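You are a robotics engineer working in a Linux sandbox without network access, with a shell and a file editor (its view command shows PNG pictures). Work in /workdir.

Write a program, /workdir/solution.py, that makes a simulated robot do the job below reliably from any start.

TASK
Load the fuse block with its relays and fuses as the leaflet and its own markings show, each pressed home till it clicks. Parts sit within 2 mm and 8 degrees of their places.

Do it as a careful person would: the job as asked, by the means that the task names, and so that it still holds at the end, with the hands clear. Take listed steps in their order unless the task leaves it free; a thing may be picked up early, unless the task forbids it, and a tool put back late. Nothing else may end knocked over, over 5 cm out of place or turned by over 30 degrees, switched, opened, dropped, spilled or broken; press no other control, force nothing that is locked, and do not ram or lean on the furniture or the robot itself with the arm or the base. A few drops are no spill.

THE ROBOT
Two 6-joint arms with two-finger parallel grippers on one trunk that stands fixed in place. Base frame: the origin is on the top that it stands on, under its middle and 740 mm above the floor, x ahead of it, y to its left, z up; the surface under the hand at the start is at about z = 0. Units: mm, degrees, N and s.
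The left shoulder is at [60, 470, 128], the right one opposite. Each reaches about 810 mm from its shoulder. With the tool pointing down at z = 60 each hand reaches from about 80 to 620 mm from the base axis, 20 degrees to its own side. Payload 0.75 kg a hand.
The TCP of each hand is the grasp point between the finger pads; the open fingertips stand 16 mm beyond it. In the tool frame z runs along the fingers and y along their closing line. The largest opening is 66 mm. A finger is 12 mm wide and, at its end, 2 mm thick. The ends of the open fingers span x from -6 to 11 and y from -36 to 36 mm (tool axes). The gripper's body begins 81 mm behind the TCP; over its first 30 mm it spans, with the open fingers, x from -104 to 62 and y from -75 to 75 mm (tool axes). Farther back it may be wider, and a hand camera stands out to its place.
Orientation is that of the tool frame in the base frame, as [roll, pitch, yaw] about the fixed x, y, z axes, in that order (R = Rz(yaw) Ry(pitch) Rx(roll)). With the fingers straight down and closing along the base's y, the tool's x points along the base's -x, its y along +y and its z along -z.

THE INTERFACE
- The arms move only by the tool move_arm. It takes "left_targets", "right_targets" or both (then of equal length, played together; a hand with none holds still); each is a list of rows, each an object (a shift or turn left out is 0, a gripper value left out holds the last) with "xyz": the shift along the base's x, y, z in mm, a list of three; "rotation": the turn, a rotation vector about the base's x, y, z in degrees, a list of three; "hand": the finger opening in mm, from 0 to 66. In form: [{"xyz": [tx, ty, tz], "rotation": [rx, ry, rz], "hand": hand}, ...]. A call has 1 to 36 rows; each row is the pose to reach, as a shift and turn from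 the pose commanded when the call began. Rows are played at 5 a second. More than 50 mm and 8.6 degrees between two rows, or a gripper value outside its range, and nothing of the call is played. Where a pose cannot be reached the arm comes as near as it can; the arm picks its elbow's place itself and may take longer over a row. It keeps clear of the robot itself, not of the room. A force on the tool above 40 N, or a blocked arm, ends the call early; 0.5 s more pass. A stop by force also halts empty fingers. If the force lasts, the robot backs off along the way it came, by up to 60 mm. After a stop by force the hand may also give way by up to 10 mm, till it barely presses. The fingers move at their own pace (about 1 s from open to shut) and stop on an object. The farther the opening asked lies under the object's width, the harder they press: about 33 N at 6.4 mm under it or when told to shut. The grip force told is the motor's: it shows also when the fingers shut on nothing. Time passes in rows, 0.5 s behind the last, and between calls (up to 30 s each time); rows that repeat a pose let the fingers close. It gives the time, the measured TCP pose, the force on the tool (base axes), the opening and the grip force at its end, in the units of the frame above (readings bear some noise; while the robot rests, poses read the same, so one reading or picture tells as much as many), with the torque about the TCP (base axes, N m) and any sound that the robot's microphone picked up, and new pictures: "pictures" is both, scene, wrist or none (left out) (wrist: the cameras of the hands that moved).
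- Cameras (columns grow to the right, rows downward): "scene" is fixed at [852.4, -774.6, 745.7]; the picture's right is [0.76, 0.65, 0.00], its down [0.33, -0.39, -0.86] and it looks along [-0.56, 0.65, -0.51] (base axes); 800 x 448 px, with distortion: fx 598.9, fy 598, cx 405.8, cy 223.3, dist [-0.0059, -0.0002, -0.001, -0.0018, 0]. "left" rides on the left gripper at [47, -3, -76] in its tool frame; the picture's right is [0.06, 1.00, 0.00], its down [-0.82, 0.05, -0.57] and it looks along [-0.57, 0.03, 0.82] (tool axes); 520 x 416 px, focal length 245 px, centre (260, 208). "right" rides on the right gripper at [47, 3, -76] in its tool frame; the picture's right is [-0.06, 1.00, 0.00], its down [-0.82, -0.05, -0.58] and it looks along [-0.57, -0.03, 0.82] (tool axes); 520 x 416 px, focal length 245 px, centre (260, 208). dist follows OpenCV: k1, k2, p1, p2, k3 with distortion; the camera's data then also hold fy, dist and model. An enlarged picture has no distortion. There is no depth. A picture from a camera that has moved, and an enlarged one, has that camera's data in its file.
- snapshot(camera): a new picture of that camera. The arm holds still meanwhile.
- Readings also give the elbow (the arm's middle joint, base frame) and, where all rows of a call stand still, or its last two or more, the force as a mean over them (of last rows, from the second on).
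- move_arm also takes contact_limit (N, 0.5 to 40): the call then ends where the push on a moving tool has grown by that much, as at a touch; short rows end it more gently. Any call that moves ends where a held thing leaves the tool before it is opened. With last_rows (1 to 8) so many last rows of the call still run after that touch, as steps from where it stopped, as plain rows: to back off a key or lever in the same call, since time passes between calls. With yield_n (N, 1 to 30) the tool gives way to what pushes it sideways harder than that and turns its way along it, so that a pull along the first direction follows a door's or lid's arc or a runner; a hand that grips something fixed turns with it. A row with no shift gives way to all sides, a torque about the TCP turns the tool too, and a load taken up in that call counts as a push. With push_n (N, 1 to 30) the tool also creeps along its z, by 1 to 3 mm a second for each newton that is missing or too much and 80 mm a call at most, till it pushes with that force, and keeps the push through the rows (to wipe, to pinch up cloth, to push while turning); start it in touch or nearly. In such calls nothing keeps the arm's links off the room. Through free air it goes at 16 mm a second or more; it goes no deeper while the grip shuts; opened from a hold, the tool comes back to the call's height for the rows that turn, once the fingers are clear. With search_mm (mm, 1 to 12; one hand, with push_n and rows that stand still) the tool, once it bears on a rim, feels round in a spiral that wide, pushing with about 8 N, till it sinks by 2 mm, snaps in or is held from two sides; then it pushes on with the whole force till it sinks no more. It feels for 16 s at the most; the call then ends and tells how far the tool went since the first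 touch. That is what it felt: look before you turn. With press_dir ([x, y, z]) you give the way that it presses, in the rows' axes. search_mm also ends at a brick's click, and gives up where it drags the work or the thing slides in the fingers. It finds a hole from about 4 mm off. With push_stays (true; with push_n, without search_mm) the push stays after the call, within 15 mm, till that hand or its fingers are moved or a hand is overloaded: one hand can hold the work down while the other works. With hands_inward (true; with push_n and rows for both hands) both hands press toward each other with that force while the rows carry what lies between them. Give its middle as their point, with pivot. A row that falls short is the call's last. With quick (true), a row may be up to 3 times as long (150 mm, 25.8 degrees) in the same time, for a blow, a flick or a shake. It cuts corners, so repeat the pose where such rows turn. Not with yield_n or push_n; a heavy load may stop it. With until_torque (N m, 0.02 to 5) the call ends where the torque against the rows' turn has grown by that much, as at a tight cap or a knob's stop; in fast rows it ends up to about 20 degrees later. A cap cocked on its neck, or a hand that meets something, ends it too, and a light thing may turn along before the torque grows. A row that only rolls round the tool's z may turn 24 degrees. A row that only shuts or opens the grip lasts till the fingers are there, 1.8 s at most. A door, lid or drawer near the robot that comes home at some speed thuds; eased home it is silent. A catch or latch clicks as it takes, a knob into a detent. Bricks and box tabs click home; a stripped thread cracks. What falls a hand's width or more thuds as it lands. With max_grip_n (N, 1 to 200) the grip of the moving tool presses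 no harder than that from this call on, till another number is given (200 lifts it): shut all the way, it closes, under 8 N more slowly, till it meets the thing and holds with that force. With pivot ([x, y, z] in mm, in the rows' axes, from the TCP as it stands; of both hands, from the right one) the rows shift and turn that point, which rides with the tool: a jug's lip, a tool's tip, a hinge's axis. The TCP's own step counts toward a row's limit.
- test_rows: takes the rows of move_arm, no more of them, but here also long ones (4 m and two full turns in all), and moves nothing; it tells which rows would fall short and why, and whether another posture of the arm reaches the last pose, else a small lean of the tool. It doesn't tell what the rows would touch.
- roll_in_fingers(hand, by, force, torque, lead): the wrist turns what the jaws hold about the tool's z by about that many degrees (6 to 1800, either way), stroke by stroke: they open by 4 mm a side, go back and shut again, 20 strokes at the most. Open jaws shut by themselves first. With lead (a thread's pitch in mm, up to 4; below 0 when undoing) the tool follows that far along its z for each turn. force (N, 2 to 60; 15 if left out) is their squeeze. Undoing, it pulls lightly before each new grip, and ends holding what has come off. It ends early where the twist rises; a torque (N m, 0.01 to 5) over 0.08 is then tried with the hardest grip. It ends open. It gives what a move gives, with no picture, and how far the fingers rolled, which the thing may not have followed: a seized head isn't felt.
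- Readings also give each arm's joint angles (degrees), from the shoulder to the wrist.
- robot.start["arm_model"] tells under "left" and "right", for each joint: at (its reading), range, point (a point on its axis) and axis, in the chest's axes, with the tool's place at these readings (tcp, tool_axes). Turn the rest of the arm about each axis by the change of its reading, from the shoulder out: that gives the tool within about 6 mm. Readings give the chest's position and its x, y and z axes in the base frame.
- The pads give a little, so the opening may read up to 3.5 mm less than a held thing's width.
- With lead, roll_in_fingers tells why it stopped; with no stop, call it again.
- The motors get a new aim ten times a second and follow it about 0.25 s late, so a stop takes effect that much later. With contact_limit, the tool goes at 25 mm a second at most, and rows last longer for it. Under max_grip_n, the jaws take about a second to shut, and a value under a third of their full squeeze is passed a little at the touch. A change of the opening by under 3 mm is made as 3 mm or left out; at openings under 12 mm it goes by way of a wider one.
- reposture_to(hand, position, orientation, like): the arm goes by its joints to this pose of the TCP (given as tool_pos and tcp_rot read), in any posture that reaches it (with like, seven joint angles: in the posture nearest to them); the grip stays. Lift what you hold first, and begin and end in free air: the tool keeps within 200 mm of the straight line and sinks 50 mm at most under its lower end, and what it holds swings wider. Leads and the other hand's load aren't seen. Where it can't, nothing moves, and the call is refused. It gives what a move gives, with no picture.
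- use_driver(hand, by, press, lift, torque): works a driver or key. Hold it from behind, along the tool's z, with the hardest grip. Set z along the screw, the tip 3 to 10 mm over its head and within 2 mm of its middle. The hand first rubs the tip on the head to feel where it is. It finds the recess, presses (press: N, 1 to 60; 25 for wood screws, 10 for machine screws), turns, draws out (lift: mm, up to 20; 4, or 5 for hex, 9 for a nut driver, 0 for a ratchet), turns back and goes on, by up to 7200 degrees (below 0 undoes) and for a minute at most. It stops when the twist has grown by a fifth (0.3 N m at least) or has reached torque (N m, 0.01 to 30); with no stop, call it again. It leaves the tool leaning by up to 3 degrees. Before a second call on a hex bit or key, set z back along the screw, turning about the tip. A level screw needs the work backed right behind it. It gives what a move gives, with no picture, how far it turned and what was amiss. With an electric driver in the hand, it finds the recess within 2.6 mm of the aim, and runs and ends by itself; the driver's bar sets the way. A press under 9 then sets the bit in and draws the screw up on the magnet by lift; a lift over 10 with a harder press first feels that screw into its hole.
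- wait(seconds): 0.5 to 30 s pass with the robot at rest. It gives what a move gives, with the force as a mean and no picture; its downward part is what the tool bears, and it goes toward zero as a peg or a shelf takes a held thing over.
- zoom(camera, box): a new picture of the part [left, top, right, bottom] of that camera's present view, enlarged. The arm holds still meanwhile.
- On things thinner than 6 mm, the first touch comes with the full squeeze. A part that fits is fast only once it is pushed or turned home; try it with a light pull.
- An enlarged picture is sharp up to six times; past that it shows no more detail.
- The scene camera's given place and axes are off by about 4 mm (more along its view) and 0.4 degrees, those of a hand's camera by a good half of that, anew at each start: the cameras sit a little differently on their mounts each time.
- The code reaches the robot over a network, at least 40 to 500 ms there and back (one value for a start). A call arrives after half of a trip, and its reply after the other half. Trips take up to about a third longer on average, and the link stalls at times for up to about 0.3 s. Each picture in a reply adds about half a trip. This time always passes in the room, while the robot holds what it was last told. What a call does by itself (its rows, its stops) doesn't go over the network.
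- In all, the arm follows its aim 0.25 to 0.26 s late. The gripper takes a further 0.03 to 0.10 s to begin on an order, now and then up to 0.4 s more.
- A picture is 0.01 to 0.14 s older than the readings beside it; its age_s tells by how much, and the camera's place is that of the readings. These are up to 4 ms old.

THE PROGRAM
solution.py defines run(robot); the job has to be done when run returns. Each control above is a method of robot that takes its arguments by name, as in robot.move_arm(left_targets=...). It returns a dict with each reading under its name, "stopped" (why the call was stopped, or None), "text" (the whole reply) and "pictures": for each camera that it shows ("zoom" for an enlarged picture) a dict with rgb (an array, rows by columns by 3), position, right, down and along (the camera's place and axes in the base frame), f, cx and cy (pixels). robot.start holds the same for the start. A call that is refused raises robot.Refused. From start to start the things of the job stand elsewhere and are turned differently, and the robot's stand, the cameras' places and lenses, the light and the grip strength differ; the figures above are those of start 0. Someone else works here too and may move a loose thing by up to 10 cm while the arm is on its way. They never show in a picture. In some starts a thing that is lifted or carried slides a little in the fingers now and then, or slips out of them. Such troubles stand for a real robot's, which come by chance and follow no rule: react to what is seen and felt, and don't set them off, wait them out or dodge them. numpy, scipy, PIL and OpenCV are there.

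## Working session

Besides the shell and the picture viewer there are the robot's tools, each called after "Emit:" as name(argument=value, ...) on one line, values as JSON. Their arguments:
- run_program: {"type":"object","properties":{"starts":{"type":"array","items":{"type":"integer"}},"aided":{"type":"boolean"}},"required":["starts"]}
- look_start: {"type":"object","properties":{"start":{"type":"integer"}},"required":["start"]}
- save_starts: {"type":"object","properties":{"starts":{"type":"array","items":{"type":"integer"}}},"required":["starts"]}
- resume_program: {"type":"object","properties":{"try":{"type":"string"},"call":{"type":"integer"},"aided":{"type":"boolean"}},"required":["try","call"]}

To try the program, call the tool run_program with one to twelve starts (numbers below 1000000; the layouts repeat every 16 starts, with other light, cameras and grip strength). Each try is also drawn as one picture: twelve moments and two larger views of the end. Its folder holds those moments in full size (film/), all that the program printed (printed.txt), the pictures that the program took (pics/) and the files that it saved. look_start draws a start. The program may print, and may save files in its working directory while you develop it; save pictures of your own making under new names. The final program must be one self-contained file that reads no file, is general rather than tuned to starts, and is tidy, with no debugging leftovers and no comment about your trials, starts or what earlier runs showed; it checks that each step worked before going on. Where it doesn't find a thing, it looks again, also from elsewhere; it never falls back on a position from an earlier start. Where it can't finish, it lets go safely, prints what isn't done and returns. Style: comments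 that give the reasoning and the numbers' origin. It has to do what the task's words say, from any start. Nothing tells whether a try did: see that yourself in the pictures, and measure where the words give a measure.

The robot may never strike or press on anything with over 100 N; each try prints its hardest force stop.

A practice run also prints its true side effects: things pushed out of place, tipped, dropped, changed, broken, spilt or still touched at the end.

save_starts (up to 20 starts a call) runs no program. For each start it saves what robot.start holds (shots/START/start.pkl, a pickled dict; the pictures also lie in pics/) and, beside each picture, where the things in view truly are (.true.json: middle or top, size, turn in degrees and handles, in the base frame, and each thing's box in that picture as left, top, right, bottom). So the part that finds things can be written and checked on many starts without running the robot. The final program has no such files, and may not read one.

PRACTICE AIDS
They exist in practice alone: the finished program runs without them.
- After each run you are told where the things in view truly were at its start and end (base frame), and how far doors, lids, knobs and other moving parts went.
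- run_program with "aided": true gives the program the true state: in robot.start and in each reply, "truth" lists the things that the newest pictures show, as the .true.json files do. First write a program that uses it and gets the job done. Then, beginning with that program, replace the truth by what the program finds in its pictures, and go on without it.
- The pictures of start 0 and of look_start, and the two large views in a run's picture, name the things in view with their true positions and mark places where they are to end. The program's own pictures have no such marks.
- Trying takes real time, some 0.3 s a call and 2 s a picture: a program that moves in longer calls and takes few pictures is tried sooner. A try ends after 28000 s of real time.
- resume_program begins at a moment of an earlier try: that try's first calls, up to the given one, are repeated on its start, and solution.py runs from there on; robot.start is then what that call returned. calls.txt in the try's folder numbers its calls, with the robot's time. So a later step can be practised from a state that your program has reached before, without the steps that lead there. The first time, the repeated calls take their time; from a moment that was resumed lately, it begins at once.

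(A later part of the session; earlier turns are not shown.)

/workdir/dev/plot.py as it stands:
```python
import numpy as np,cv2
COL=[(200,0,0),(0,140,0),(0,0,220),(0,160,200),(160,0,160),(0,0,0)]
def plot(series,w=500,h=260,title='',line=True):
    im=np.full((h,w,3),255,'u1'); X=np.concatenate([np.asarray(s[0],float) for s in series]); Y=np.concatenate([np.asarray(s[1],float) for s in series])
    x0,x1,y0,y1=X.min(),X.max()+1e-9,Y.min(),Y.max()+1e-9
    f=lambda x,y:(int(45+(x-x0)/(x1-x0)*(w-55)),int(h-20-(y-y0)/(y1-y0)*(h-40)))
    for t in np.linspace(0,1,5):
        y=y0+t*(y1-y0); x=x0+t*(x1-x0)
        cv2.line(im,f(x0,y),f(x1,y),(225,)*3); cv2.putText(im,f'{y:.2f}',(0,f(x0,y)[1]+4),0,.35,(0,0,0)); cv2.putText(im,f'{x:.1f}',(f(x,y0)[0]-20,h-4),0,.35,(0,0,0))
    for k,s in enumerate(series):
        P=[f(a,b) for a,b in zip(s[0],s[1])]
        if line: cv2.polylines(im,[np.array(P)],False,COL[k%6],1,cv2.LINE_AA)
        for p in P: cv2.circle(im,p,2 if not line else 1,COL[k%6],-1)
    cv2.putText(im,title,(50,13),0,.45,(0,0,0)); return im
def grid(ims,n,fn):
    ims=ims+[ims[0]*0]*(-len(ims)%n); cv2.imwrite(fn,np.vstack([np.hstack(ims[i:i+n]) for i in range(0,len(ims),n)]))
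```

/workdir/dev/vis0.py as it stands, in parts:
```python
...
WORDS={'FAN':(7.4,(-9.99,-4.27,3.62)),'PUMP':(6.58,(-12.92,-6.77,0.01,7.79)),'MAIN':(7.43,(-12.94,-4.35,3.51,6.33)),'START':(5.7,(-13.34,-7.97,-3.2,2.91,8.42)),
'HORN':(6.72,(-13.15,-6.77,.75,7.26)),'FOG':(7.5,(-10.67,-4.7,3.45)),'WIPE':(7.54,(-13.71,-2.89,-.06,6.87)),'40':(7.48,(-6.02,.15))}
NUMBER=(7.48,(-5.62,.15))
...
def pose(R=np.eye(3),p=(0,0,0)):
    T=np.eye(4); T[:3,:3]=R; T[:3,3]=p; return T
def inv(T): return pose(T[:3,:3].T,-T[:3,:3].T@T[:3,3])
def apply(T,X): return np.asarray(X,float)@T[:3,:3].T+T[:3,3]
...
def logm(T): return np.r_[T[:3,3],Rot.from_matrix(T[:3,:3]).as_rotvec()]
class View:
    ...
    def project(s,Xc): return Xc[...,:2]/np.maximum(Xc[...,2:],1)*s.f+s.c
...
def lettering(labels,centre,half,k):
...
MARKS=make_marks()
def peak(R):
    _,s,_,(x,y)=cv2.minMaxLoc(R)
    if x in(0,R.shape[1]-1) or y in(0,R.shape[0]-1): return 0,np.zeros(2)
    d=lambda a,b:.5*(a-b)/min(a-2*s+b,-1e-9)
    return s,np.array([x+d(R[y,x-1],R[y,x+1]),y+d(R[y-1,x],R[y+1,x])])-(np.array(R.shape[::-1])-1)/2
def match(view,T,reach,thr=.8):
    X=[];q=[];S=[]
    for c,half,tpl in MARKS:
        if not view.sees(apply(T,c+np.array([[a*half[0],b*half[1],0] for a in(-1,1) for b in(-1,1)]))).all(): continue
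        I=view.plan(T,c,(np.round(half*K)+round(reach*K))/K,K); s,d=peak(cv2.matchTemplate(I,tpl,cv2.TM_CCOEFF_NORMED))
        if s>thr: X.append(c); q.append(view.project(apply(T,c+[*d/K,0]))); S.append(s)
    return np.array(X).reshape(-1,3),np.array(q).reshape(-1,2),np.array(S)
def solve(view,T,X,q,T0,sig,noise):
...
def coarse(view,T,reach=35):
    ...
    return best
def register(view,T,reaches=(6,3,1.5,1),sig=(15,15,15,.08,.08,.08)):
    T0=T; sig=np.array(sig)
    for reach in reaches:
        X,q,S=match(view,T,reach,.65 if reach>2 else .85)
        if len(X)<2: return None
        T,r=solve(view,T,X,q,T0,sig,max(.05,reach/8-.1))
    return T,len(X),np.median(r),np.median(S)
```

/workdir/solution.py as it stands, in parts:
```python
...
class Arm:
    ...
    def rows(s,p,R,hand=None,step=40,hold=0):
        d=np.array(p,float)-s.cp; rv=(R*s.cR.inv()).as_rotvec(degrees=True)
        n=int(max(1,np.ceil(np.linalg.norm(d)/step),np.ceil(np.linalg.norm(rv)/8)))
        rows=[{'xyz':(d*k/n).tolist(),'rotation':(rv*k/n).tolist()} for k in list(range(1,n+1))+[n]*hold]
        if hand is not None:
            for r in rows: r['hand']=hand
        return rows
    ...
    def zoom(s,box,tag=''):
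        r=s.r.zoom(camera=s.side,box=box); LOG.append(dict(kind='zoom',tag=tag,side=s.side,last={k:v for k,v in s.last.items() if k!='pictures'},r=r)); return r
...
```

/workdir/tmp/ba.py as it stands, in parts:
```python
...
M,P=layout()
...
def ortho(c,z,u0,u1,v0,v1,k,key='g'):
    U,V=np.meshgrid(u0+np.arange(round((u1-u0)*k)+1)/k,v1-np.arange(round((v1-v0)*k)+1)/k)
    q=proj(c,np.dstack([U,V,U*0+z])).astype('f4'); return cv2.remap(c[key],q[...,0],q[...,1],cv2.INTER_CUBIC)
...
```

View /workdir/tmp/a.png

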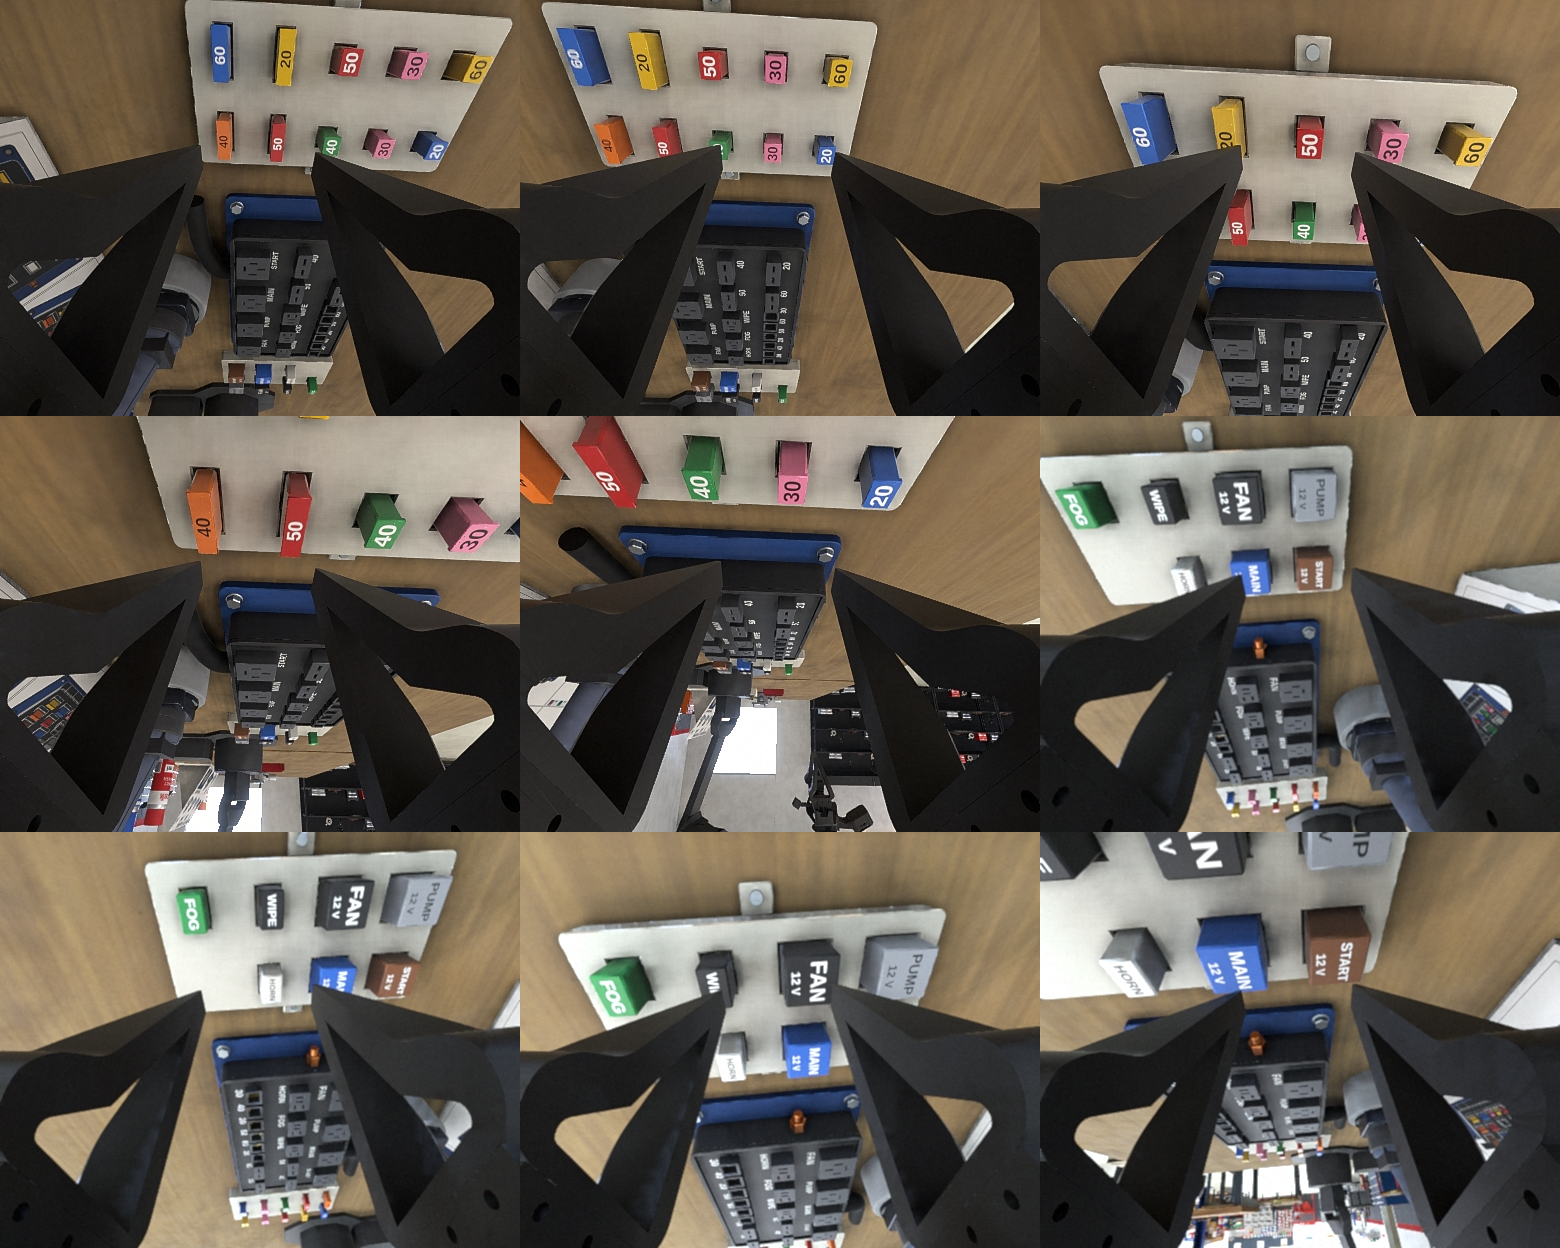

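```bash
cd /workdir && cat tmp/o5.py; cat tmp/ba2.py; cat tmp/an1.py; cat shots/0/pics/000_scene.true.json | head -40; python -c "
import pickle;s=pickle.load(open('shots/0/start.pkl','rb'));print(s.keys());print(s['text'][:3000])"
```

```text
exec(open('tmp/ba.py').read().split("cams=[]")[0])
cams,LM=pickle.load(open('tmp/ba2.pkl','rb'))
sys.path.insert(0,'tmp'); from show import tile
def rule(A,u0,v1,k,step=10):
    A=A.copy()
    for u in range(int(np.ceil(u0/step))*step,int(u0+A.shape[1]/k),step): cv2.putText(A,str(u),(int((u-u0)*k)-12,10),0,.3,(255,255,0)); cv2.line(A,(int((u-u0)*k),12),(int((u-u0)*k),18),(255,255,0))
    for v in range(int(v1//step)*step,int(v1-A.shape[0]/k),-step): cv2.putText(A,str(v),(0,int((v1-v)*k)+4),0,.3,(255,255,0)); cv2.line(A,(24,int((v1-v)*k)),(30,int((v1-v)*k)),(255,255,0))
    return A
k=4.5
ims=[rule(ortho(cams[44],40.2,-325,-185,-115,115,k,'rgb'),-325,115,k),rule(ortho(cams[4],37.1,180,320,-115,115,k,'rgb'),180,115,k)]
tile(ims,2)
exec(open('tmp/ba.py').read().split("cams=[]")[0])
cams,LM=pickle.load(open('tmp/ba0.pkl','rb'))
ref=cams[0]
for l in LM:
    if l['n']=='cart': l['X']=hit(ref,l['q'],53)
# part tops
tops={'cube':(40,(13,13)),'micro':(40,(10.5,7)),'maxi':(36,(13,3.7)),'cartridge':(37,(6,5))}
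for n,m in M.items():
    z,h=tops[n.split()[1]]; LM.append(dict(n='P'+n,X=np.array([*np.round(m),z],float)+[1,1,0],h=(h[0]+1,h[1]+1),fix=True))
def patch(c,X,h,m,k): return ortho(c,X[2],X[0]-h[0]-m,X[0]+h[0]+m,X[1]-h[1]-m,X[1]+h[1]+m,k)
def inside(c,X,h):
    q=proj(c,X+np.array([[a*h[0],b*h[1],0] for a in(-1,1) for b in(-1,1)])); H,W=c['g'].shape
    return (q>2).all() and (q[:,0]<W-3).all() and (q[:,1]<H-3).all()
def res(c,X): return c['f']/np.linalg.norm(X-c['C'])*(c['C'][2]-X[2])/np.linalg.norm(X-c['C'])
K=5
for l in LM:
    cand=[(res(c,l['X']),i) for i,c in enumerate(cams) if c['grp']==0 and inside(c,l['X'],l['h'])]
    if not cand: l['ref']=None; continue
    l['ref']=max(cand)[1]; l['q']=proj(cams[l['ref']],l['X'])
LM=[l for l in LM if l['ref'] is not None]
G=sorted({c['grp'] for c in cams})
for it,m in enumerate((9,7,5,3,2,1.5,1.5)):
    obs=[]
    for j,l in enumerate(LM):
        r=cams[l['ref']]; Xr=hit(r,l['q'],l['X'][2]); T=patch(r,Xr,l['h'],0,K); obs.append((l['ref'],j,l['q']))
        for i,c in enumerate(cams):
            if c['grp']==0 or not inside(c,l['X'],l['h']) or res(c,l['X'])<0.9: continue
            I=patch(c,l['X'],l['h'],m,K); R=cv2.matchTemplate(I,T,cv2.TM_CCOEFF_NORMED); _,s,_,(x,y)=cv2.minMaxLoc(R)
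            if s<(0.85 if l['n'][0]=='L' else 0.65) or x in(0,R.shape[1]-1) or y in(0,R.shape[0]-1): continue
            x+=.5*(R[y,x-1]-R[y,x+1])/(R[y,x-1]-2*s+R[y,x+1]); y0=y; xi=int(round(x)); y+=.5*(R[y-1,xi]-R[y+1,xi])/(R[y-1,xi]-2*R[y,xi]+R[y+1,xi])
            obs.append((i,j,proj(c,l['X']+[x/K-m,m-y/K,0])))
    ci=np.array([o[0] for o in obs]); lj=np.array([o[1] for o in obs]); Q=np.array([o[2] for o in obs]); gi=np.array([G.index(cams[i]['grp']) for i in ci])
    first={g:[c for c in cams if c['grp']==g][0] for g in G}
    C0=np.array([first[g]['C'] for g in G]); R0=np.array([first[g]['R'] for g in G]); X0=np.array([l['X'] for l in LM])
    f=np.array([cams[i]['f'] for i in ci]); cc=np.array([cams[i]['c'] for i in ci]); isl=np.array([l['n'][0]=='L' for l in LM])
    def un(x):
        a=x[:6*len(G)].reshape(-1,6); return C0+a[:,:3],Rot.from_rotvec(a[:,3:]/300).as_matrix()@R0,X0+x[6*len(G):].reshape(-1,3)
    def fun(x):
        C,R,X=un(x); d=np.einsum('nij,nj->ni',R[gi],X[lj]-C[gi]); e=(d[:,:2]/d[:,2:]*f[:,None]+cc-Q)*d[:,2:]/f[:,None]
        pri=[(C[G.index(g)]-first[g]['C0'])*(0.03 if first[g]['w']==0 else 0.003) for g in G]
        return np.concatenate([e.ravel(),np.ravel(pri),(X[isl,2]-X[isl,2].mean()),x*0.001])
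    sol=least_squares(fun,np.zeros(6*len(G)+3*len(LM)),loss='soft_l1',f_scale=0.15,max_nfev=25)
    C,R,X=un(sol.x)
    for c in cams: c['C'],c['R']=C[G.index(c['grp'])],R[G.index(c['grp'])]
    for l,x in zip(LM,X): l['X']=x
    e=fun(sol.x)[:2*len(obs)]; print(it,len(obs),np.median(abs(e)),np.bincount(gi))
for j,l in enumerate(LM): print(l['n'],l['X'],(lj==j).sum())
for g in G: print(g,first[g]['C']-first[g]['C0'],Rot.from_matrix(first[g]['R'].T@first[g]['R0']).as_rotvec(degrees=True))
pickle.dump((cams,LM),open('tmp/ba1.pkl','wb'))
import sys; sys.path.insert(0,'dev')
from plot import *; from kin import *; import pickle
np.set_printoptions(precision=2,suppress=True,linewidth=200)
L=pickle.load(open('runs/006_start2/log.pkl','rb')); K=Kin(L[0]['r'],'right')
Mv=[l for l in L if l['kind']=='move' and l['tag']=='q']
qr=np.radians([np.array(l['r']['right_joint angles'])[J6] for l in Mv])
p=np.array([l['r']['right_tool_pos'] for l in Mv]); cp=np.array([l['cp'] for l in Mv]); F=np.array([l['r']['right_ft_force']+l['r']['right_moment'] for l in Mv])
qc=np.array([K.ik(l['cp'],l['cR'],q)[0] for l,q in zip(Mv,qr)])
qm=np.array([K.ik(np.array(l['r']['right_tool_pos']),Rot.from_euler('xyz',l['r']['right_tcp_rot'],degrees=True).as_matrix(),q)[0] for l,q in zip(Mv,qr)])
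print(np.degrees(qm-qr).mean(0),np.degrees(qm-qr).std(0),np.degrees(qr[0]))
tau=np.array([K.fk(q)[2].T@(f*[1e-3,1e-3,1e-3,1,1,1]) for q,f in zip(qm,F)])
n=np.arange(len(Mv))
ims=[plot([(n[:112],cp[:112,i]),(n[:112],p[:112,i])],title='xyz'[i]) for i in range(3)]
ims+=[plot([(n,np.degrees(qm-qc)[:,i])],title=f'q{i+1}-cmd') for i in range(6)]
ims+=[plot([(np.degrees(qm-qc)[:,i],tau[:,i])],title=f'tau{i+1} vs q-cmd',line=False) for i in range(6)]
grid(ims,3,'tmp/a.png')
D=np.degrees
ims=[plot([(n[:112],D(qc[:112,i])),(n[:112],D(qm[:112,i]))],title=f'q{i+1}') for i in (0,1,2,4,5,3)]
ims+=[plot([(D(qc[113:,i]-qm[112:-1,i]),D(qm[113:,i]-qm[112:-1,i])),(D(qc[1:112,i]-qm[:111,i]),D(qm[1:112,i]-qm[:111,i]))],title=f'dq{i+1} vs cmd-qprev',line=False) for i in range(6)]
ims+=[plot([(D(qc[113:,i]-qc[112:-1,i]),D(qm[113:,i]-qc[113:,i]))],title=f'e{i+1} vs dcmd',line=False) for i in range(6)]
grid(ims,3,'tmp/a.png')
print([l['r']['t'] for l in Mv[:10]])
{"time_s": 0.0, "things": [{"name": "black cube relay", "centre": [127.0, -294.0, 22.0], "size": [28.0, 28.0, 37.0], "yaw": 89.0, "tilt": 0, "foot_top_z": [3.0, 40.0], "box": [262, 320, 285, 345]}, {"name": "grey cube relay", "centre": [77.0, -292.0, 22.0], "size": [28.0, 28.0, 37.0], "yaw": 89.0, "tilt": 0, "foot_top_z": [3.0, 40.0], "box": [245, 309, 268, 333]}, {"name": "blue cube relay", "centre": [128.0, -240.0, 22.0], "size": [28.0, 28.0, 37.0], "yaw": 89.0, "tilt": 0, "foot_top_z": [3.0, 40.0], "box": [286, 307, 308, 329]}, {"name": "brown cube relay", "centre": [78.0, -238.0, 22.0], "size": [28.0, 28.0, 37.0], "yaw": 89.0, "tilt": 0, "foot_top_z": [3.0, 40.0], "box": [269, 296, 290, 318]}, {"name": "white micro relay", "centre": [178.0, -241.0, 22.0], "size": [23.0, 16.0, 37.0], "yaw": 89.0, "tilt": 0, "foot_top_z": [3.0, 40.0],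 "box": [307, 320, 322, 340]}, {"name": "green micro relay", "centre": [227.0, -296.0, 22.0], "size": [23.0, 16.0, 37.0], "yaw": 89.0, "tilt": 0, "foot_top_z": [3.0, 40.0], "box": [301, 347, 317, 368]}, {"name": "black micro relay", "centre": [177.0, -295.0, 22.0], "size": [23.0, 16.0, 37.0], "yaw": 89.0, "tilt": 0, "foot_top_z": [3.0, 40.0], "box": [283, 335, 299, 355]}, {"name": "red maxi fuse", "centre": [124.0, 207.0, 20.0], "size": [29.0, 9.0, 33.0], "yaw": 89.0, "tilt": 0, "foot_top_z": [3.0, 36.0], "box": [435, 219, 446, 232]}, {"name": "orange maxi fuse", "centre": [84.0, 208.0, 20.0], "size": [29.0, 9.0, 33.0], "yaw": 89.0, "tilt": 0, "foot_top_z": [3.0, 36.0], "box": [422, 214, 433, 227]}, {"name": "yellow maxi fuse", "centre": [125.0, 261.0, 20.0], "size": [29.0, 9.0, 33.0], "yaw": 89.0, "tilt": 0, "foot_top_z": [3.0, 36.0], "box": [449, 211, 460, 223]}, {"name": "blue maxi fuse", "centre": [85.0, 262.0, 20.0], "size": [29.0, 9.0, 33.0], "yaw": 89.0, "tilt": 0, "foot_top_z": [3.0, 36.0], "box": [436, 205, 447, 218]}, {"name": "pink cartridge fuse", "centre": [204.0, 205.0, 24.0], "size": [14.0, 12.0, 27.0], "yaw": 89.0, "tilt": 0, "foot_top_z": [10.0, 37.0], "box": [464, 231, 472, 243]}, {"name": "green cartridge fuse", "centre": [164.0, 206.0, 24.0], "size": [14.0, 12.0, 27.0], "yaw": 89.0, "tilt": 0, "foot_top_z": [10.0, 37.0], "box": [450, 226, 458, 237]}, {"name": "blue cartridge fuse", "centre": [244.0, 204.0, 24.0], "size": [14.0, 12.0, 27.0], "yaw": 89.0, "tilt": 0, "foot_top_z": [10.0, 37.0], "box": [478, 237, 486, 249]}, {"name": "red cartridge fuse", "centre": [165.0, 260.0, 24.0], "size": [14.0, 12.0, 27.0], "yaw": 89.0, "tilt": 0, "foot_top_z": [10.0, 37.0], "box": [464, 217, 471, 228]}, {"name": "yellow cartridge fuse", "centre": [245.0, 258.0, 24.0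], "size": [14.0, 12.0, 27.0], "yaw": 89.0, "tilt": 0, "foot_top_z": [10.0, 37.0], "box": [492, 228, 500, 240]}]}dict_keys(['stopped', 'text', 't', 'left_tool_pos', 'left_tcp_rot', 'left_ft_force', 'left_moment', 'left_finger_gap', 'left_grasp_force', 'left_joint angles', 'left_elbow', 'right_tool_pos', 'right_tcp_rot', 'right_ft_force', 'right_moment', 'right_finger_gap', 'right_grasp_force', 'right_joint angles', 'right_elbow', 'chest position', 'chest axes', 'pictures', 'arm_model'])
t: 0.0
left_tool_pos: [336.0, 112.2, 225.9]
left_tcp_rot: [179.4, -0.3, 179.9]
left_ft_force: [0.2, 0.0, 0.5]
left_moment: [0.01, -0.02, 0.01]
left_finger_gap: 66.0
left_grasp_force: 0.2
left_joint angles: [52.4, 19.5, 0.0, 63.9, -0.1, 97.3, 52.2]
left_elbow: [155.0, 346.0, 390.9]
right_tool_pos: [321.7, -150.1, 246.7]
right_tcp_rot: [-179.4, -0.4, 179.9]
right_ft_force: [-0.4, 0.2, 1.3]
right_moment: [-0.02, 0.01, -0.01]
right_finger_gap: 66.0
right_grasp_force: 0.0
right_joint angles: [50.7, 11.4, 0.0, 71.7, 0.0, 97.6, 50.8]
right_elbow: [134.9, -379.2, 410.1]
chest position: [-0.0, 0.1, 128.0]
chest axes: [[1.0, -0.0001, 0.0], [0.0001, 1.0, 0.0], [0.0, 0.0, 1.0]]
```

```bash
cd /workdir && head -30 tmp/ba.py; python - <<'E'
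import pickle,numpy as np
np.set_printoptions(precision=2,suppress=True,linewidth=200)
cams,LM=pickle.load(open('tmp/ba2.pkl','rb'))
for i,c in enumerate(cams): print(i,c['grp'],round(c['f']),c['C'],c['g'].shape) if abs(c['C'][0])>200 else None
for l in LM:
    if l['n'][0]=='P': print(l['n'],l['X'])
E
python tmp/o5.py
```

```text
import sys; sys.path.insert(0,'dev')
from world import *
import pickle,cv2
from scipy.spatial.transform import Rotation as Rot
from scipy.optimize import least_squares
np.set_printoptions(precision=2,suppress=True,linewidth=200)
M,P=layout()
def tow(p,s):
    a,t=P[s]; Rw=Rot.from_euler('z',a).as_matrix()
    return dict(C=Rw.T@(p['position']-[t[0],t[1],0]),R=np.array([p['right'],p['down'],p['along']])@Rw,f=p['f'],c=np.array([p['cx'],p['cy']]),g=cv2.cvtColor(p['rgb'],cv2.COLOR_RGB2GRAY).astype('f4'),rgb=p['rgb'])
def proj(c,X):
    d=(X-c['C'])@c['R'].T; return d[...,:2]/d[...,2:]*c['f']+c['c']
def ortho(c,z,u0,u1,v0,v1,k,key='g'):
    U,V=np.meshgrid(u0+np.arange(round((u1-u0)*k)+1)/k,v1-np.arange(round((v1-v0)*k)+1)/k)
    q=proj(c,np.dstack([U,V,U*0+z])).astype('f4'); return cv2.remap(c[key],q[...,0],q[...,1],cv2.INTER_CUBIC)
def hit(c,q,z):
    d=np.array([*(q-c['c'])/c['f'],1])@c['R']; return c['C']+d*(z-c['C'][2])/d[2]
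cams=[]; grp=0
for run,s in (('005_start5',5),('005_start4',4),('004_start14',14)):
    L=pickle.load(open(f'runs/{run}/log.pkl','rb')); g0=grp; grp+=1
    for l in L:
        if l['kind']=='szoom': c=tow(l['r']['pictures']['zoom'],s); c['grp']=g0; c['w']=0; cams.append(c)
        if l['kind']=='snap': grp+=1; c=tow(l['r']['pictures'][l['side']],s); c['grp']=grp-1; c['w']=1; cams.append(c)
        if l['kind']=='zoom': c=tow(l['r']['pictures']['zoom'],s); c['grp']=grp-1; c['w']=1; cams.append(c)
from PIL import Image
g0=grp; grp+=1
for k in range(6,11):
    p=json.load(open(f'runs/003_start14/pics/{k:03d}_zoom.json')); p={a:np.array(b) if isinstance(b,list) else b for a,b in p.items()}; p['rgb']=np.array(Image.open(f'runs/003_start14/pics/{k:03d}_zoom.png').convert('RGB'))
    c=tow(p,14); c['grp']=g0; c['w']=0; cams.append(c)
ref=cams[0]
0 0 889 [-469.14 -276.07  808.98] (448, 800)
1 0 2784 [-469.14 -276.07  808.98] (448, 800)
2 0 2954 [-469.14 -276.07  808.98] (448, 800)
3 0 2468 [-469.14 -276.07  808.98] (448, 800)
4 0 3269 [-469.14 -276.07  808.98] (448, 800)
16 7 869 [-643.27 -362.12  583.2 ] (448, 800)
17 7 2671 [-643.27 -362.12  583.2 ] (448, 800)
18 7 2952 [-643.27 -362.12  583.2 ] (448, 800)
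19 7 2255 [-643.27 -362.12  583.2 ] (448, 800)
20 7 3149 [-643.27 -362.12  583.2 ] (448, 800)
41 23 1462 [ 396.05 -414.88  884.15] (448, 800)
42 23 2748 [ 396.05 -414.88  884.15] (448, 800)
43 23 2740 [ 396.05 -414.88  884.15] (448, 800)
44 23 2442 [ 396.05 -414.88  884.15] (448, 800)
45 23 1681 [ 396.05 -414.88  884.15] (448, 800)
Pblack cube relay [-280.55   29.22   40.3 ]
Pblack micro relay [-280.56  -21.02   40.23]
Pblue cartridge fuse [221.72 -75.54  37.06]
Pblue cube relay [-226.29   29.32   40.24]
Pblue maxi fuse [311.29 102.44   0.53]
Pbrown cube relay [-226.24   79.69   40.24]
Pgreen cartridge fuse [222.08   5.05  37.13]
Pgreen micro relay [-280.58  -71.33   40.12]
Pgrey cube relay [-280.01   80.49   38.28]
Porange maxi fuse [254.43 102.35   0.48]
Ppink cartridge fuse 1 [221.81 -35.34  37.09]
Ppink cartridge fuse 2 [277.88 -29.02  33.29]
Pred cartridge fuse [276.28   5.02  37.27]
Pred maxi fuse [237.22  53.55  19.27]
Pwhite micro relay [-226.38  -21.     40.28]
Pyellow cartridge fuse [310.87 -66.05   0.94]
Pyellow maxi fuse [311.18  60.29   0.37]
```

View /workdir/tmp/a.png

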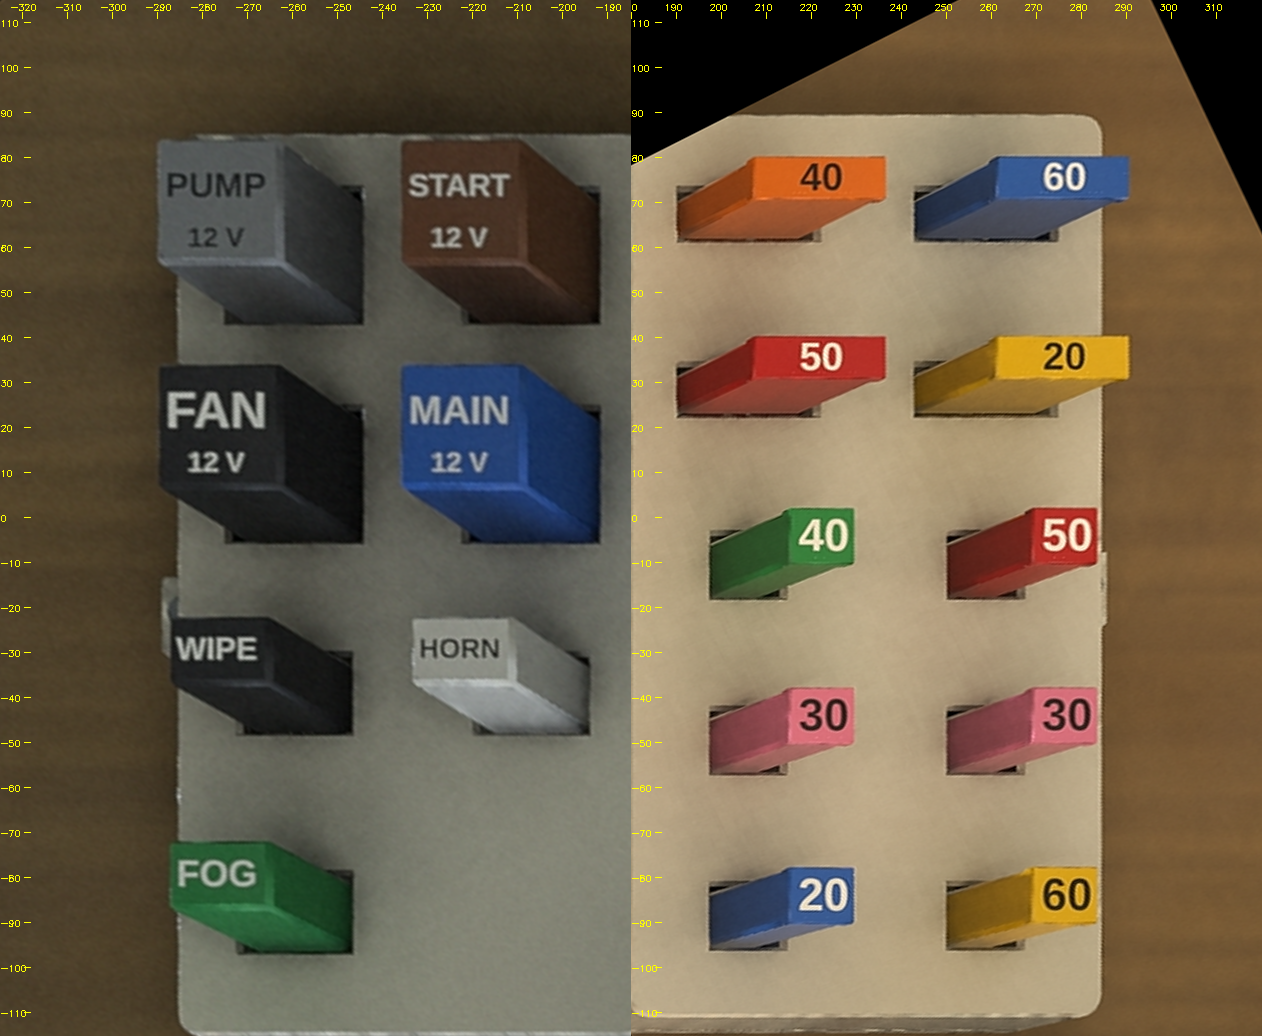

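```bash
cd /workdir && cat > tmp/o6.py <<'E'
exec(open('tmp/o5.py').read().split("k=4.5")[0])
from vis0 import lettering,peak,WORDS,NUMBER
TXT={'black cube':'FAN','grey cube':'PUMP','blue cube':'MAIN','brown cube':'START','white micro':'HORN','green micro':'FOG','black micro':'WIPE','red maxi':'50','orange maxi':'40','blue maxi':'60','yellow maxi':'20','pink cartridge':'30','green cartridge':'40','blue cartridge':'20','red cartridge':'50','yellow cartridge':'60'}
tops={'cube':(40.2,(14,14)),'micro':(40.2,(11.5,7.75)),'maxi':(36.1,(14.6,4.5)),'cartridge':(37.1,(7,6))}
for n,m in M.items():
    z,h=tops[n.split()[1]]; t=TXT[' '.join(n.split()[:2])]; c=np.round(m)-[277,-20]; out=[]
    for i in ((3,19,44) if m[0]<100 else (4,20)):
        I=ortho(cams[i],z,c[0]-18,c[0]+18,c[1]-16,c[1]+16,8)[::-1].copy(); best=(0,)
        for s in np.arange(.6,1.2,.005):
            H,xs=WORDS.get(t,NUMBER); hf=np.array([-xs[0]+.6,H/2+.8])
            T=cv2.GaussianBlur(lettering([(t,0,0)],(0,0),hf,8*s),(0,0),1.5)
            for sg in (1,-1):
                sc,d=peak(sg*cv2.matchTemplate(I,T,cv2.TM_CCOEFF_NORMED))
                if sc>best[0]: best=(round(sc,2),sg,round(float(s),3),d/8)
        out.append(best)
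    print(n,t,*out)
E
python tmp/o6.py; fc-list 2>/dev/null | head; find / -name "*.ttf" 2>/dev/null | head
```

```text
black cube relay FAN (0.92, 1, 1.055, array([0.13, 3.95])) (0.92, 1, 1.055, array([0.12, 3.93])) (0.94, 1, 1.065, array([-0.06,  4.03]))
black micro relay WIPE (0.93, 1, 0.66, array([0.16, 0.95])) (0.94, 1, 0.66, array([0.11, 0.9 ])) (0.96, 1, 0.66, array([0.13, 0.99]))
blue cartridge fuse 20 (0.96, 1, 0.96, array([-0.16,  1.34])) (0.96, 1, 0.96, array([-0.16,  1.29]))
blue cube relay MAIN (0.92, 1, 0.83, array([0.13, 4.02])) (0.92, 1, 0.825, array([0.14, 3.99])) (0.94, 1, 0.835, array([0.07, 4.04]))
blue maxi fuse 60 (0.95, 1, 0.84, array([0.29, 1.35])) (0.95, 1, 0.835, array([0.41, 1.36]))
brown cube relay START (0.93, 1, 0.835, array([0.14, 3.93])) (0.94, 1, 0.83, array([0.15, 3.92])) (0.96, 1, 0.83, array([0.  , 4.02]))
green cartridge fuse 40 (0.95, 1, 0.96, array([-0.1 ,  1.24])) (0.93, 1, 0.96, array([-0.15,  1.2 ]))
green micro relay FOG (0.94, 1, 0.79, array([0.11, 1.08])) (0.94, 1, 0.785, array([0.05, 1.  ])) (0.97, 1, 0.795, array([0.16, 1.05]))
grey cube relay PUMP (0.9, -1, 0.825, array([0.18, 3.85])) (0.9, -1, 0.825, array([0.18, 3.84])) (0.95, -1, 0.825, array([-0.08,  4.01]))
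orange maxi fuse 40 (0.9, -1, 0.825, array([0.23, 1.31])) (0.91, -1, 0.825, array([0.41, 1.37]))
pink cartridge fuse 1 30 (0.92, -1, 0.96, array([-0.14,  1.28])) (0.92, -1, 0.955, array([-0.15,  1.22]))
pink cartridge fuse 2 30 (0.91, -1, 0.96, array([-0.06,  1.34])) (0.93, -1, 0.96, array([-0.16,  1.25]))
red cartridge fuse 50 (0.96, 1, 0.96, array([-0.03,  1.3 ])) (0.95, 1, 0.955, array([-0.17,  1.2 ]))
red maxi fuse 50 (0.95, 1, 0.825, array([0.19, 1.32])) (0.96, 1, 0.835, array([0.38, 1.39]))
white micro relay HORN (0.9, -1, 0.66, array([0.08, 1.04])) (0.91, -1, 0.66, array([0.09, 0.99])) (0.95, -1, 0.66, array([0.09, 1.04]))
yellow cartridge fuse 60 (0.91, -1, 0.96, array([-0.14,  1.34])) (0.92, -1, 0.96, array([-0.22,  1.27]))
yellow maxi fuse 20 (0.93, -1, 0.825, array([0.3 , 1.38])) (0.93, -1, 0.825, array([0.43, 1.39]))
```

```bash
cd /workdir && cat > dev/arm1.py <<'E'
J6=[0,1,3,4,5,6]
PLAY=np.radians([.15,1.1,.6,.15,.3,.12])
LOG=[]
def save(): pickle.dump(LOG,open('log.pkl','wb'))
def turn(axis,deg): return pose(Rot.from_euler(axis,deg,degrees=True).as_matrix())
def shift(*p): return pose(p=p)
class Arm:
    def __init__(s,robot,side,B):
        s.robot,s.side=robot,side; st=robot.start; s.B=B; m=st['arm_model'][side]
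        C=inv(B)@pose(Rot.from_matrix(np.array(st['chest axes']).T).as_matrix(),st['chest position'])
        s.at=np.radians(m['at'])[J6]; s.pt=apply(C,np.array(m['point'])[J6]); ax=np.array(m['axis'])[J6]@C[:3,:3].T; s.ax=ax/np.linalg.norm(ax,axis=1)[:,None]
        s.home=C@pose(Rot.from_matrix(np.array(m['tool_axes']).T).as_matrix(),m['tcp'])
        s.read(st); s.aim=s.q.copy(); s.seen=[]; s.way=np.zeros(6)
        s.mount=inv(s.fk(s.q)[0])@inv(B)@View(st['pictures'][side]).T
        s.sg=np.sign(s.pt[0,0])
    def fk(s,q):
        T=np.eye(4); P=[];A=[]
        for i in range(6):
            P.append(apply(T,s.pt[i])); A.append(T[:3,:3]@s.ax[i]); R=cv2.Rodrigues(s.ax[i]*(q[i]-s.at[i]))[0]
            T=T@pose(R,s.pt[i]-R@s.pt[i])
        T=T@s.home; A=np.array(A); return T,np.vstack([np.cross(A,T[:3,3]-np.array(P)).T,A.T])
    def ik(s,T,q):
        q=np.array(q,float); w=np.array([1,1,1,200,200,200])
        for _ in range(40):
            A,J=s.fk(q); e=np.r_[T[:3,3]-A[:3,3],Rot.from_matrix(T[:3,:3]@A[:3,:3].T).as_rotvec()]*w; J=J*w[:,None]
            if abs(e).max()<1e-3: break
            d=np.linalg.solve(J.T@J+np.eye(6),J.T@e); q+=d*min(1,.3/abs(d).max())
        return q
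    def read(s,r):
        s.last=r; k=s.side+'_'
        s.q=s.ik(inv(s.B)@pose(Rot.from_euler('xyz',r[k+'tcp_rot'],degrees=True).as_matrix(),r[k+'tool_pos']),np.radians(r[k+'joint angles'])[J6])
        s.gap=r[k+'finger_gap']; s.force=s.B[:3,:3].T@r[k+'ft_force']
    def offset(s,q):
        if not s.seen: return np.zeros(6)
        Q,D=map(np.array,zip(*s.seen[-80:]))
        ker=lambda a,b:9+.5*np.exp(-((a[:,None]-b)**2).sum(2)/(2*.45**2))
        n=np.full(len(Q),.1); n[-1]=1e-5
        return ker(q[None],Q)[0]@np.linalg.solve(ker(Q,Q)+np.diag(n),D)
    def tool(s): return s.fk(s.q+s.offset(s.q))[0]
    def camera(s): return s.tool()@s.mount
    def learn(s,cam): s.seen.append((s.q,s.ik(cam@inv(s.mount),s.q)-s.q))
    def joints(s,T,q=None):
        t=s.ik(T,s.q if q is None else q); return t-s.offset(t-s.offset(t))
    def play(s,aims,hand=None,tag='',**kw):
        T0=s.B@s.fk(s.aim)[0]; rows=[]; last=T0
        for q in aims:
            T=s.B@s.fk(q)[0]; d=T[:3,3]-last[:3,3]; rv=Rot.from_matrix(T[:3,:3]@last[:3,:3].T).as_rotvec()
            n=int(max(np.linalg.norm(d)/35,np.linalg.norm(rv)/.12))+1
            for k in np.arange(1,n+1)/n:
                R=Rot.from_rotvec(rv*k)*Rot.from_matrix(last[:3,:3]@T0[:3,:3].T)
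                rows.append({'xyz':(last[:3,3]+d*k-T0[:3,3]).tolist(),'rotation':R.as_rotvec(degrees=True).tolist()})
            last=T
        if hand is not None: rows[0]['hand']=float(hand)
        q0=s.q; r=s.robot.move_arm(**{s.side+'_targets':rows},**kw); s.read(r); s.aim=np.array(aims[-1])
        s.note=[l for l in r['text'].split('\n') if not l.startswith(('left_','right_','chest','t:'))]
        LOG.append(dict(kind='move',tag=tag,side=s.side,aim=s.aim,q=s.q,q0=q0,r=r,tool=s.tool(),kw=kw))
        if s.note or r['stopped']: print(tag,r['stopped'],s.note)
        return r
    def go(s,*poses,then=(0,0,-1),**kw):
        qs=[]; q=s.q
        for T in poses: q=s.joints(T,q); qs.append(q)
        way=np.sign(np.linalg.solve(s.fk(q)[1],np.r_[then,0,0,0])+1e-12)
        before=qs[-2] if len(qs)>1 else s.q
        end=q+way*PLAY; back=np.where((q-before)*way>(0 if len(qs)==1 else 1.5*PLAY),q,q-way*(1.3*PLAY+.001))
        r=s.play(qs[:-1]+[back,back,back,end,end],**kw)
        s.way=way; s.aim=s.q+way*PLAY; s.miss=logm(inv(poses[-1])@s.tool()); LOG[-1]['want']=q; LOG[-1]['way']=way
        return r
    def look(s,box=None,tag='',**extra):
        r=s.robot.snapshot(camera=s.side) if box is None else s.robot.zoom(camera=s.side,box=[int(b) for b in box])
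        p=r['pictures'][s.side if box is None else 'zoom']
        LOG.append(dict(kind='pic',tag=tag,side=s.side,p=p,q=s.q,cam=s.camera(),gap=s.gap,mount=s.mount,truth=r.get('truth'),**extra)); return View(p)
    def down(s,tilt): return turn('z',0 if s.sg>0 else 180)@turn('x',180)@turn('y',-tilt)
E
python - <<'E'
import re
s=open('/workdir/dev/vis0.py').read()
s=s.replace("def match(view,T,reach,thr=.8):","def match(view,T,reach,thr=.8,MARKS=MARKS):").replace("sig=(15,15,15,.08,.08,.08)):","sig=(15,15,15,.08,.08,.08),marks=MARKS):").replace(".65 if reach>2 else .85)",".65 if reach>2 else .85,marks)")
open('/workdir/dev/vis0.py','w').write(s)
E
cat > dev/exp1.py <<'E'
PARTS={'black cube':('FAN',1.06,1,(-277,20),(-93,50)),'grey cube':('PUMP',.825,-1,(-277,70),(-31,50)),'blue cube':('MAIN',.83,1,(-223,20),(31,50)),'brown cube':('START',.83,1,(-223,70),(93,50)),
'white micro':('HORN',.66,-1,(-223,-30),(-96,-1)),'green micro':('FOG',.79,1,(-277,-80),(-48,-1)),'black micro':('WIPE',.66,1,(-277,-30),(0,-1)),
'red maxi':('50',.83,1,(223,35),(50,-1)),'orange maxi':('40',.83,-1,(223,75),(98,-1)),'blue maxi':('60',.83,1,(277,75),(50,-49)),'yellow maxi':('20',.83,-1,(277,35),(98,-49)),
'pink cart':('30',.96,-1,(223,-45),(-104,-49)),'green cart':('40',.96,1,(223,-5),(-80,-49)),'blue cart':('20',.96,1,(223,-85),(-56,-49)),'red cart':('50',.96,1,(277,-5),(-32,-49)),'yellow cart':('60',.96,-1,(277,-85),(-8,-49)),'pink2 cart':('30',.96,-1,(277,-45),(16,-49))}
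KIND={'cube':dict(top=40.2,size=(28,28,37),dv=3.7,mouth=46),'micro':dict(top=40.2,size=(23,15.5,37),dv=.7,mouth=46),'maxi':dict(top=36.1,size=(29,9,33),dv=.7,mouth=46),'cart':dict(top=37.1,size=(14,12,27),dv=.7,mouth=42)}
def part_marks(n,at,split=False):
    t,sc,pol=PARTS[n][:3]; kd=KIND[n.split()[1]]; h,xs=WORDS.get(t,NUMBER); out=[]
    for a,b in ([(xs[0],-xs[0])] if not split else [(xs[0],xs[len(xs)//2]),(xs[len(xs)//2],-xs[0])]):
        half=np.array([(b-a)/2+.6,h/2+.8])*sc; half=np.round(half*K)/K
        out.append((np.array(at)+[(a+b)/2*sc,kd['dv'],0],half,pol*cv2.GaussianBlur(lettering([(t,0,0)],((a+b)/2,0),half/sc,K*sc),(0,0),.3*K)))
    return out
def tray_marks(names): return [m for n in names for m in part_marks(n,(*PARTS[n][3],KIND[n.split()[1]]['top']))]
def block_truth(robot):
    t={t['name']:t for t in robot.start['truth']}['black cube relay']
    return shift(*t['centre'][:2],0)@turn('z',t['yaw'])@shift(277,-20,0)
def see_block(A,first=False,tag='block',**kw):
    V=A.look(tag=tag,**kw); T=inv(A.camera())
    if first: T=coarse(V,T)[1]
    r=register(V,T)
    if r is None: print('no block'); return None
    old=A.tool(); A.learn(inv(r[0])); LOG[-1]['fit']=inv(r[0]); print(tag,r[1],round(r[2],2),'corr',(A.tool()-old)[:3,3]); return V
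def see_tray(A,names,tag='tray'):
    V=A.look(tag=tag); r=register(V,inv(A.camera()),(12,6,3,1.5,1),(8,8,8,.03,.03,.03),tray_marks(names))
    if r is None: print('no tray'); return None
    old=A.tool(); A.learn(inv(r[0])); LOG[-1]['fit']=inv(r[0]); print(tag,r[1],round(r[2],2),'corr',(A.tool()-old)[:3,3]); return V
def box_at(A,X,half):
    Xc=apply(inv(A.camera()),X); c=Xc[:2]/Xc[2]*245+[260,208]; w=max(44,half/Xc[2]*245*1.25); c=np.clip(c,[w,.8*w],[520-w,416-.8*w]); return [c[0]-w,c[1]-.8*w,c[0]+w,c[1]+.8*w]
def tilt_for(A,p):
    for t in range(0,50,5):
        T=shift(*p)@A.down(t)
        if np.linalg.norm(apply(T,[0,0,-200])-A.pt[1])<575: return t
    return 45
def run(robot):
    np.set_printoptions(precision=2,suppress=True,linewidth=200)
    B=block_truth(robot); LOG.append(dict(kind='start',r=robot.start,B=B))
    arms=[Arm(robot,s,B) for s in ('left','right')]
    try:
        for A,sg in zip(arms,(1,-1)):
            T=B@A.tool(); T[:3,3]=[T[0,3],T[1,3]+60*sg,230]; T2=T.copy(); T2[:3,3]=[300,380*sg,230]; A.park=inv(B)@T2
            A.go(inv(B)@T,A.park); A.park=shift(*A.park[:3,3])@A.down(0); A.go(A.park)
        left=list(PARTS)
        for A in sorted(arms,key=lambda a:a.sg):
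            p=(A.sg*20,0,150); A.go(shift(*p)@A.down(tilt_for(A,p))); see_block(A,True)
            p=(A.sg*20,0,110); A.go(shift(*p)@A.down(tilt_for(A,p))); see_block(A)
            for n in (['blue cube','black cube','black micro','white micro'] if A.sg<0 else ['green cart','yellow cart','red maxi','yellow maxi']):
                kd=KIND[n.split()[1]]; src=np.array([*PARTS[n][3],kd['top']]); dst=np.array([*PARTS[n][4],kd['mouth']+kd['size'][2]])
                th=tilt_for(A,dst+[0,0,25]); D=A.down(th); print('==',n,th)
                G=shift(0,0,-7)@D@shift(0,0,-9)   # tool in part frame
                up=lambda z,X=src,du=0:shift(*X)@shift(du,0,z)@G
                T=A.tool(); T[2,3]=125
                A.go(T,up(85,du=-A.sg*30),up(60,du=-A.sg*25),hand=kd['size'][1]+16); see_tray(A,left)
                A.look(box_at(A,src-[0,0,6],24),tag='part0',name=n,at=src)
                A.go(up(22)); see_tray(A,left); A.look(box_at(A,src-[0,0,6],24),tag='part1',name=n,at=src)
                A.go(up(0)); print('miss',A.miss[:3],np.degrees(A.miss[3:])); see_tray(A,left); bx=box_at(A,src-[0,0,8],26); A.look(bx,tag='part2',name=n,at=src)
                hold=inv(A.tool())@shift(*src)
                A.play([A.aim]*3,hand=0); print('gap',A.gap,A.last[A.side+'_grasp_force'],A.force); left.remove(n)
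                see_tray(A,left,'closed'); A.look(bx,tag='part3',name=n,at=src)
                A.go(shift(0,0,20)@A.tool(),up(80),then=(0,0,1)); print('gap',A.gap); A.look(bx,tag='held',name=n,hold=hold)
                A.go(shift(*dst)@shift(0,0,35)@inv(hold),shift(*dst)@shift(0,0,8)@inv(hold)); see_block(A)
                for it in range(3):
                    A.go(shift(*dst)@shift(0,0,4)@inv(hold)); see_block(A); e=logm(inv(shift(*dst))@A.tool()@hold); print('  hover',e[:3],np.degrees(e[3:]))
                A.look(bx,tag='hover',name=n,hold=hold)
                r=robot.zoom(camera='scene',box=scene_box(robot,apply(B,dst-[0,0,20]))); LOG.append(dict(kind='scene',p=r['pictures']['zoom'],name=n))
                d=(B[:3,:3]@[0,0,-1]).tolist()
                A.play([A.aim],push_n=25,search_mm=3,press_dir=d,tag='push'); print('  F',A.force,A.gap); see_block(A,tag='pushed'); e=logm(inv(shift(*dst))@A.tool()@hold); print('  pushed',e[:3],np.degrees(e[3:]))
                A.look(bx,tag='in',name=n,hold=hold)
                r=robot.zoom(camera='scene',box=scene_box(robot,apply(B,dst-[0,0,20]))); LOG.append(dict(kind='scene',p=r['pictures']['zoom'],name=n))
                A.aim=A.q+A.way*PLAY
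                A.play([A.aim-A.way*PLAY]*2); A.play([A.aim]*3,hand=kd['size'][1]+14)
                A.go(shift(0,0,20)@A.tool(),then=(0,0,1)); see_block(A,tag='after'); A.look(box_at(A,dst-[0,0,18],26),tag='seated',name=n,at=dst)
            T=A.tool(); T[2,3]=140; A.go(T,A.park)
    finally: save()
def scene_box(robot,X):
    p=robot.start['pictures']['scene']; V=View(p); Xc=apply(inv(V.T),X); c=V.project(Xc); return [int(c[0]-66),int(c[1]-37),int(c[0]+66),int(c[1]+37)]
E
(echo "import pickle"; cat dev/vis0.py dev/arm1.py dev/exp1.py) > solution.py
python - <<'E'
import pickle,numpy as np
exec(open('/workdir/solution.py').read())
class R: start=pickle.load(open('/workdir/shots/4/start.pkl','rb'))
import json
R.start['truth']=json.load(open('/workdir/shots/4/pics/000_scene.true.json'))['things']
B=block_truth(R); np.set_printoptions(precision=2,suppress=True)
for s in ('left','right'):
    A=Arm(R,s,B); print(A.sg,A.pt,A.mount[:3,3]); print(A.down(20)); print(np.degrees(A.joints(shift(0,0,100)@A.down(20))))
E
```

```text
-1.0 [[-533.93  -94.3    80.1 ]
 [-533.93  -94.3   128.1 ]
 [-348.81    5.84  350.1 ]
 [-178.36   98.1   399.5 ]
 [ -93.18  144.24  424.2 ]
 [ -94.58  143.51  319.4 ]] [ 46.13  -1.98 -75.71]
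[[-0.94  0.    0.34  0.  ]
 [ 0.    1.    0.    0.  ]
 [-0.34  0.   -0.94  0.  ]
 [ 0.    0.    0.    1.  ]]
[ 71.53  26.41  79.58   4.77  54.51 -13.6 ]
1.0 [[ 399.03 -209.14   80.1 ]
 [ 399.03 -209.14  128.1 ]
 [ 347.51 -130.86  419.3 ]
 [ 237.59   36.12  423.8 ]
 [ 182.58  119.67  426.  ]
 [ 183.25  118.58  321.3 ]] [ 47.47   1.57 -76.3 ]
[[ 0.94  0.   -0.34  0.  ]
 [-0.   -1.   -0.    0.  ]
 [-0.34  0.   -0.94  0.  ]
 [ 0.    0.    0.    1.  ]]
[ 64.71  11.4  102.75  13.85  49.64 -39.84]
```

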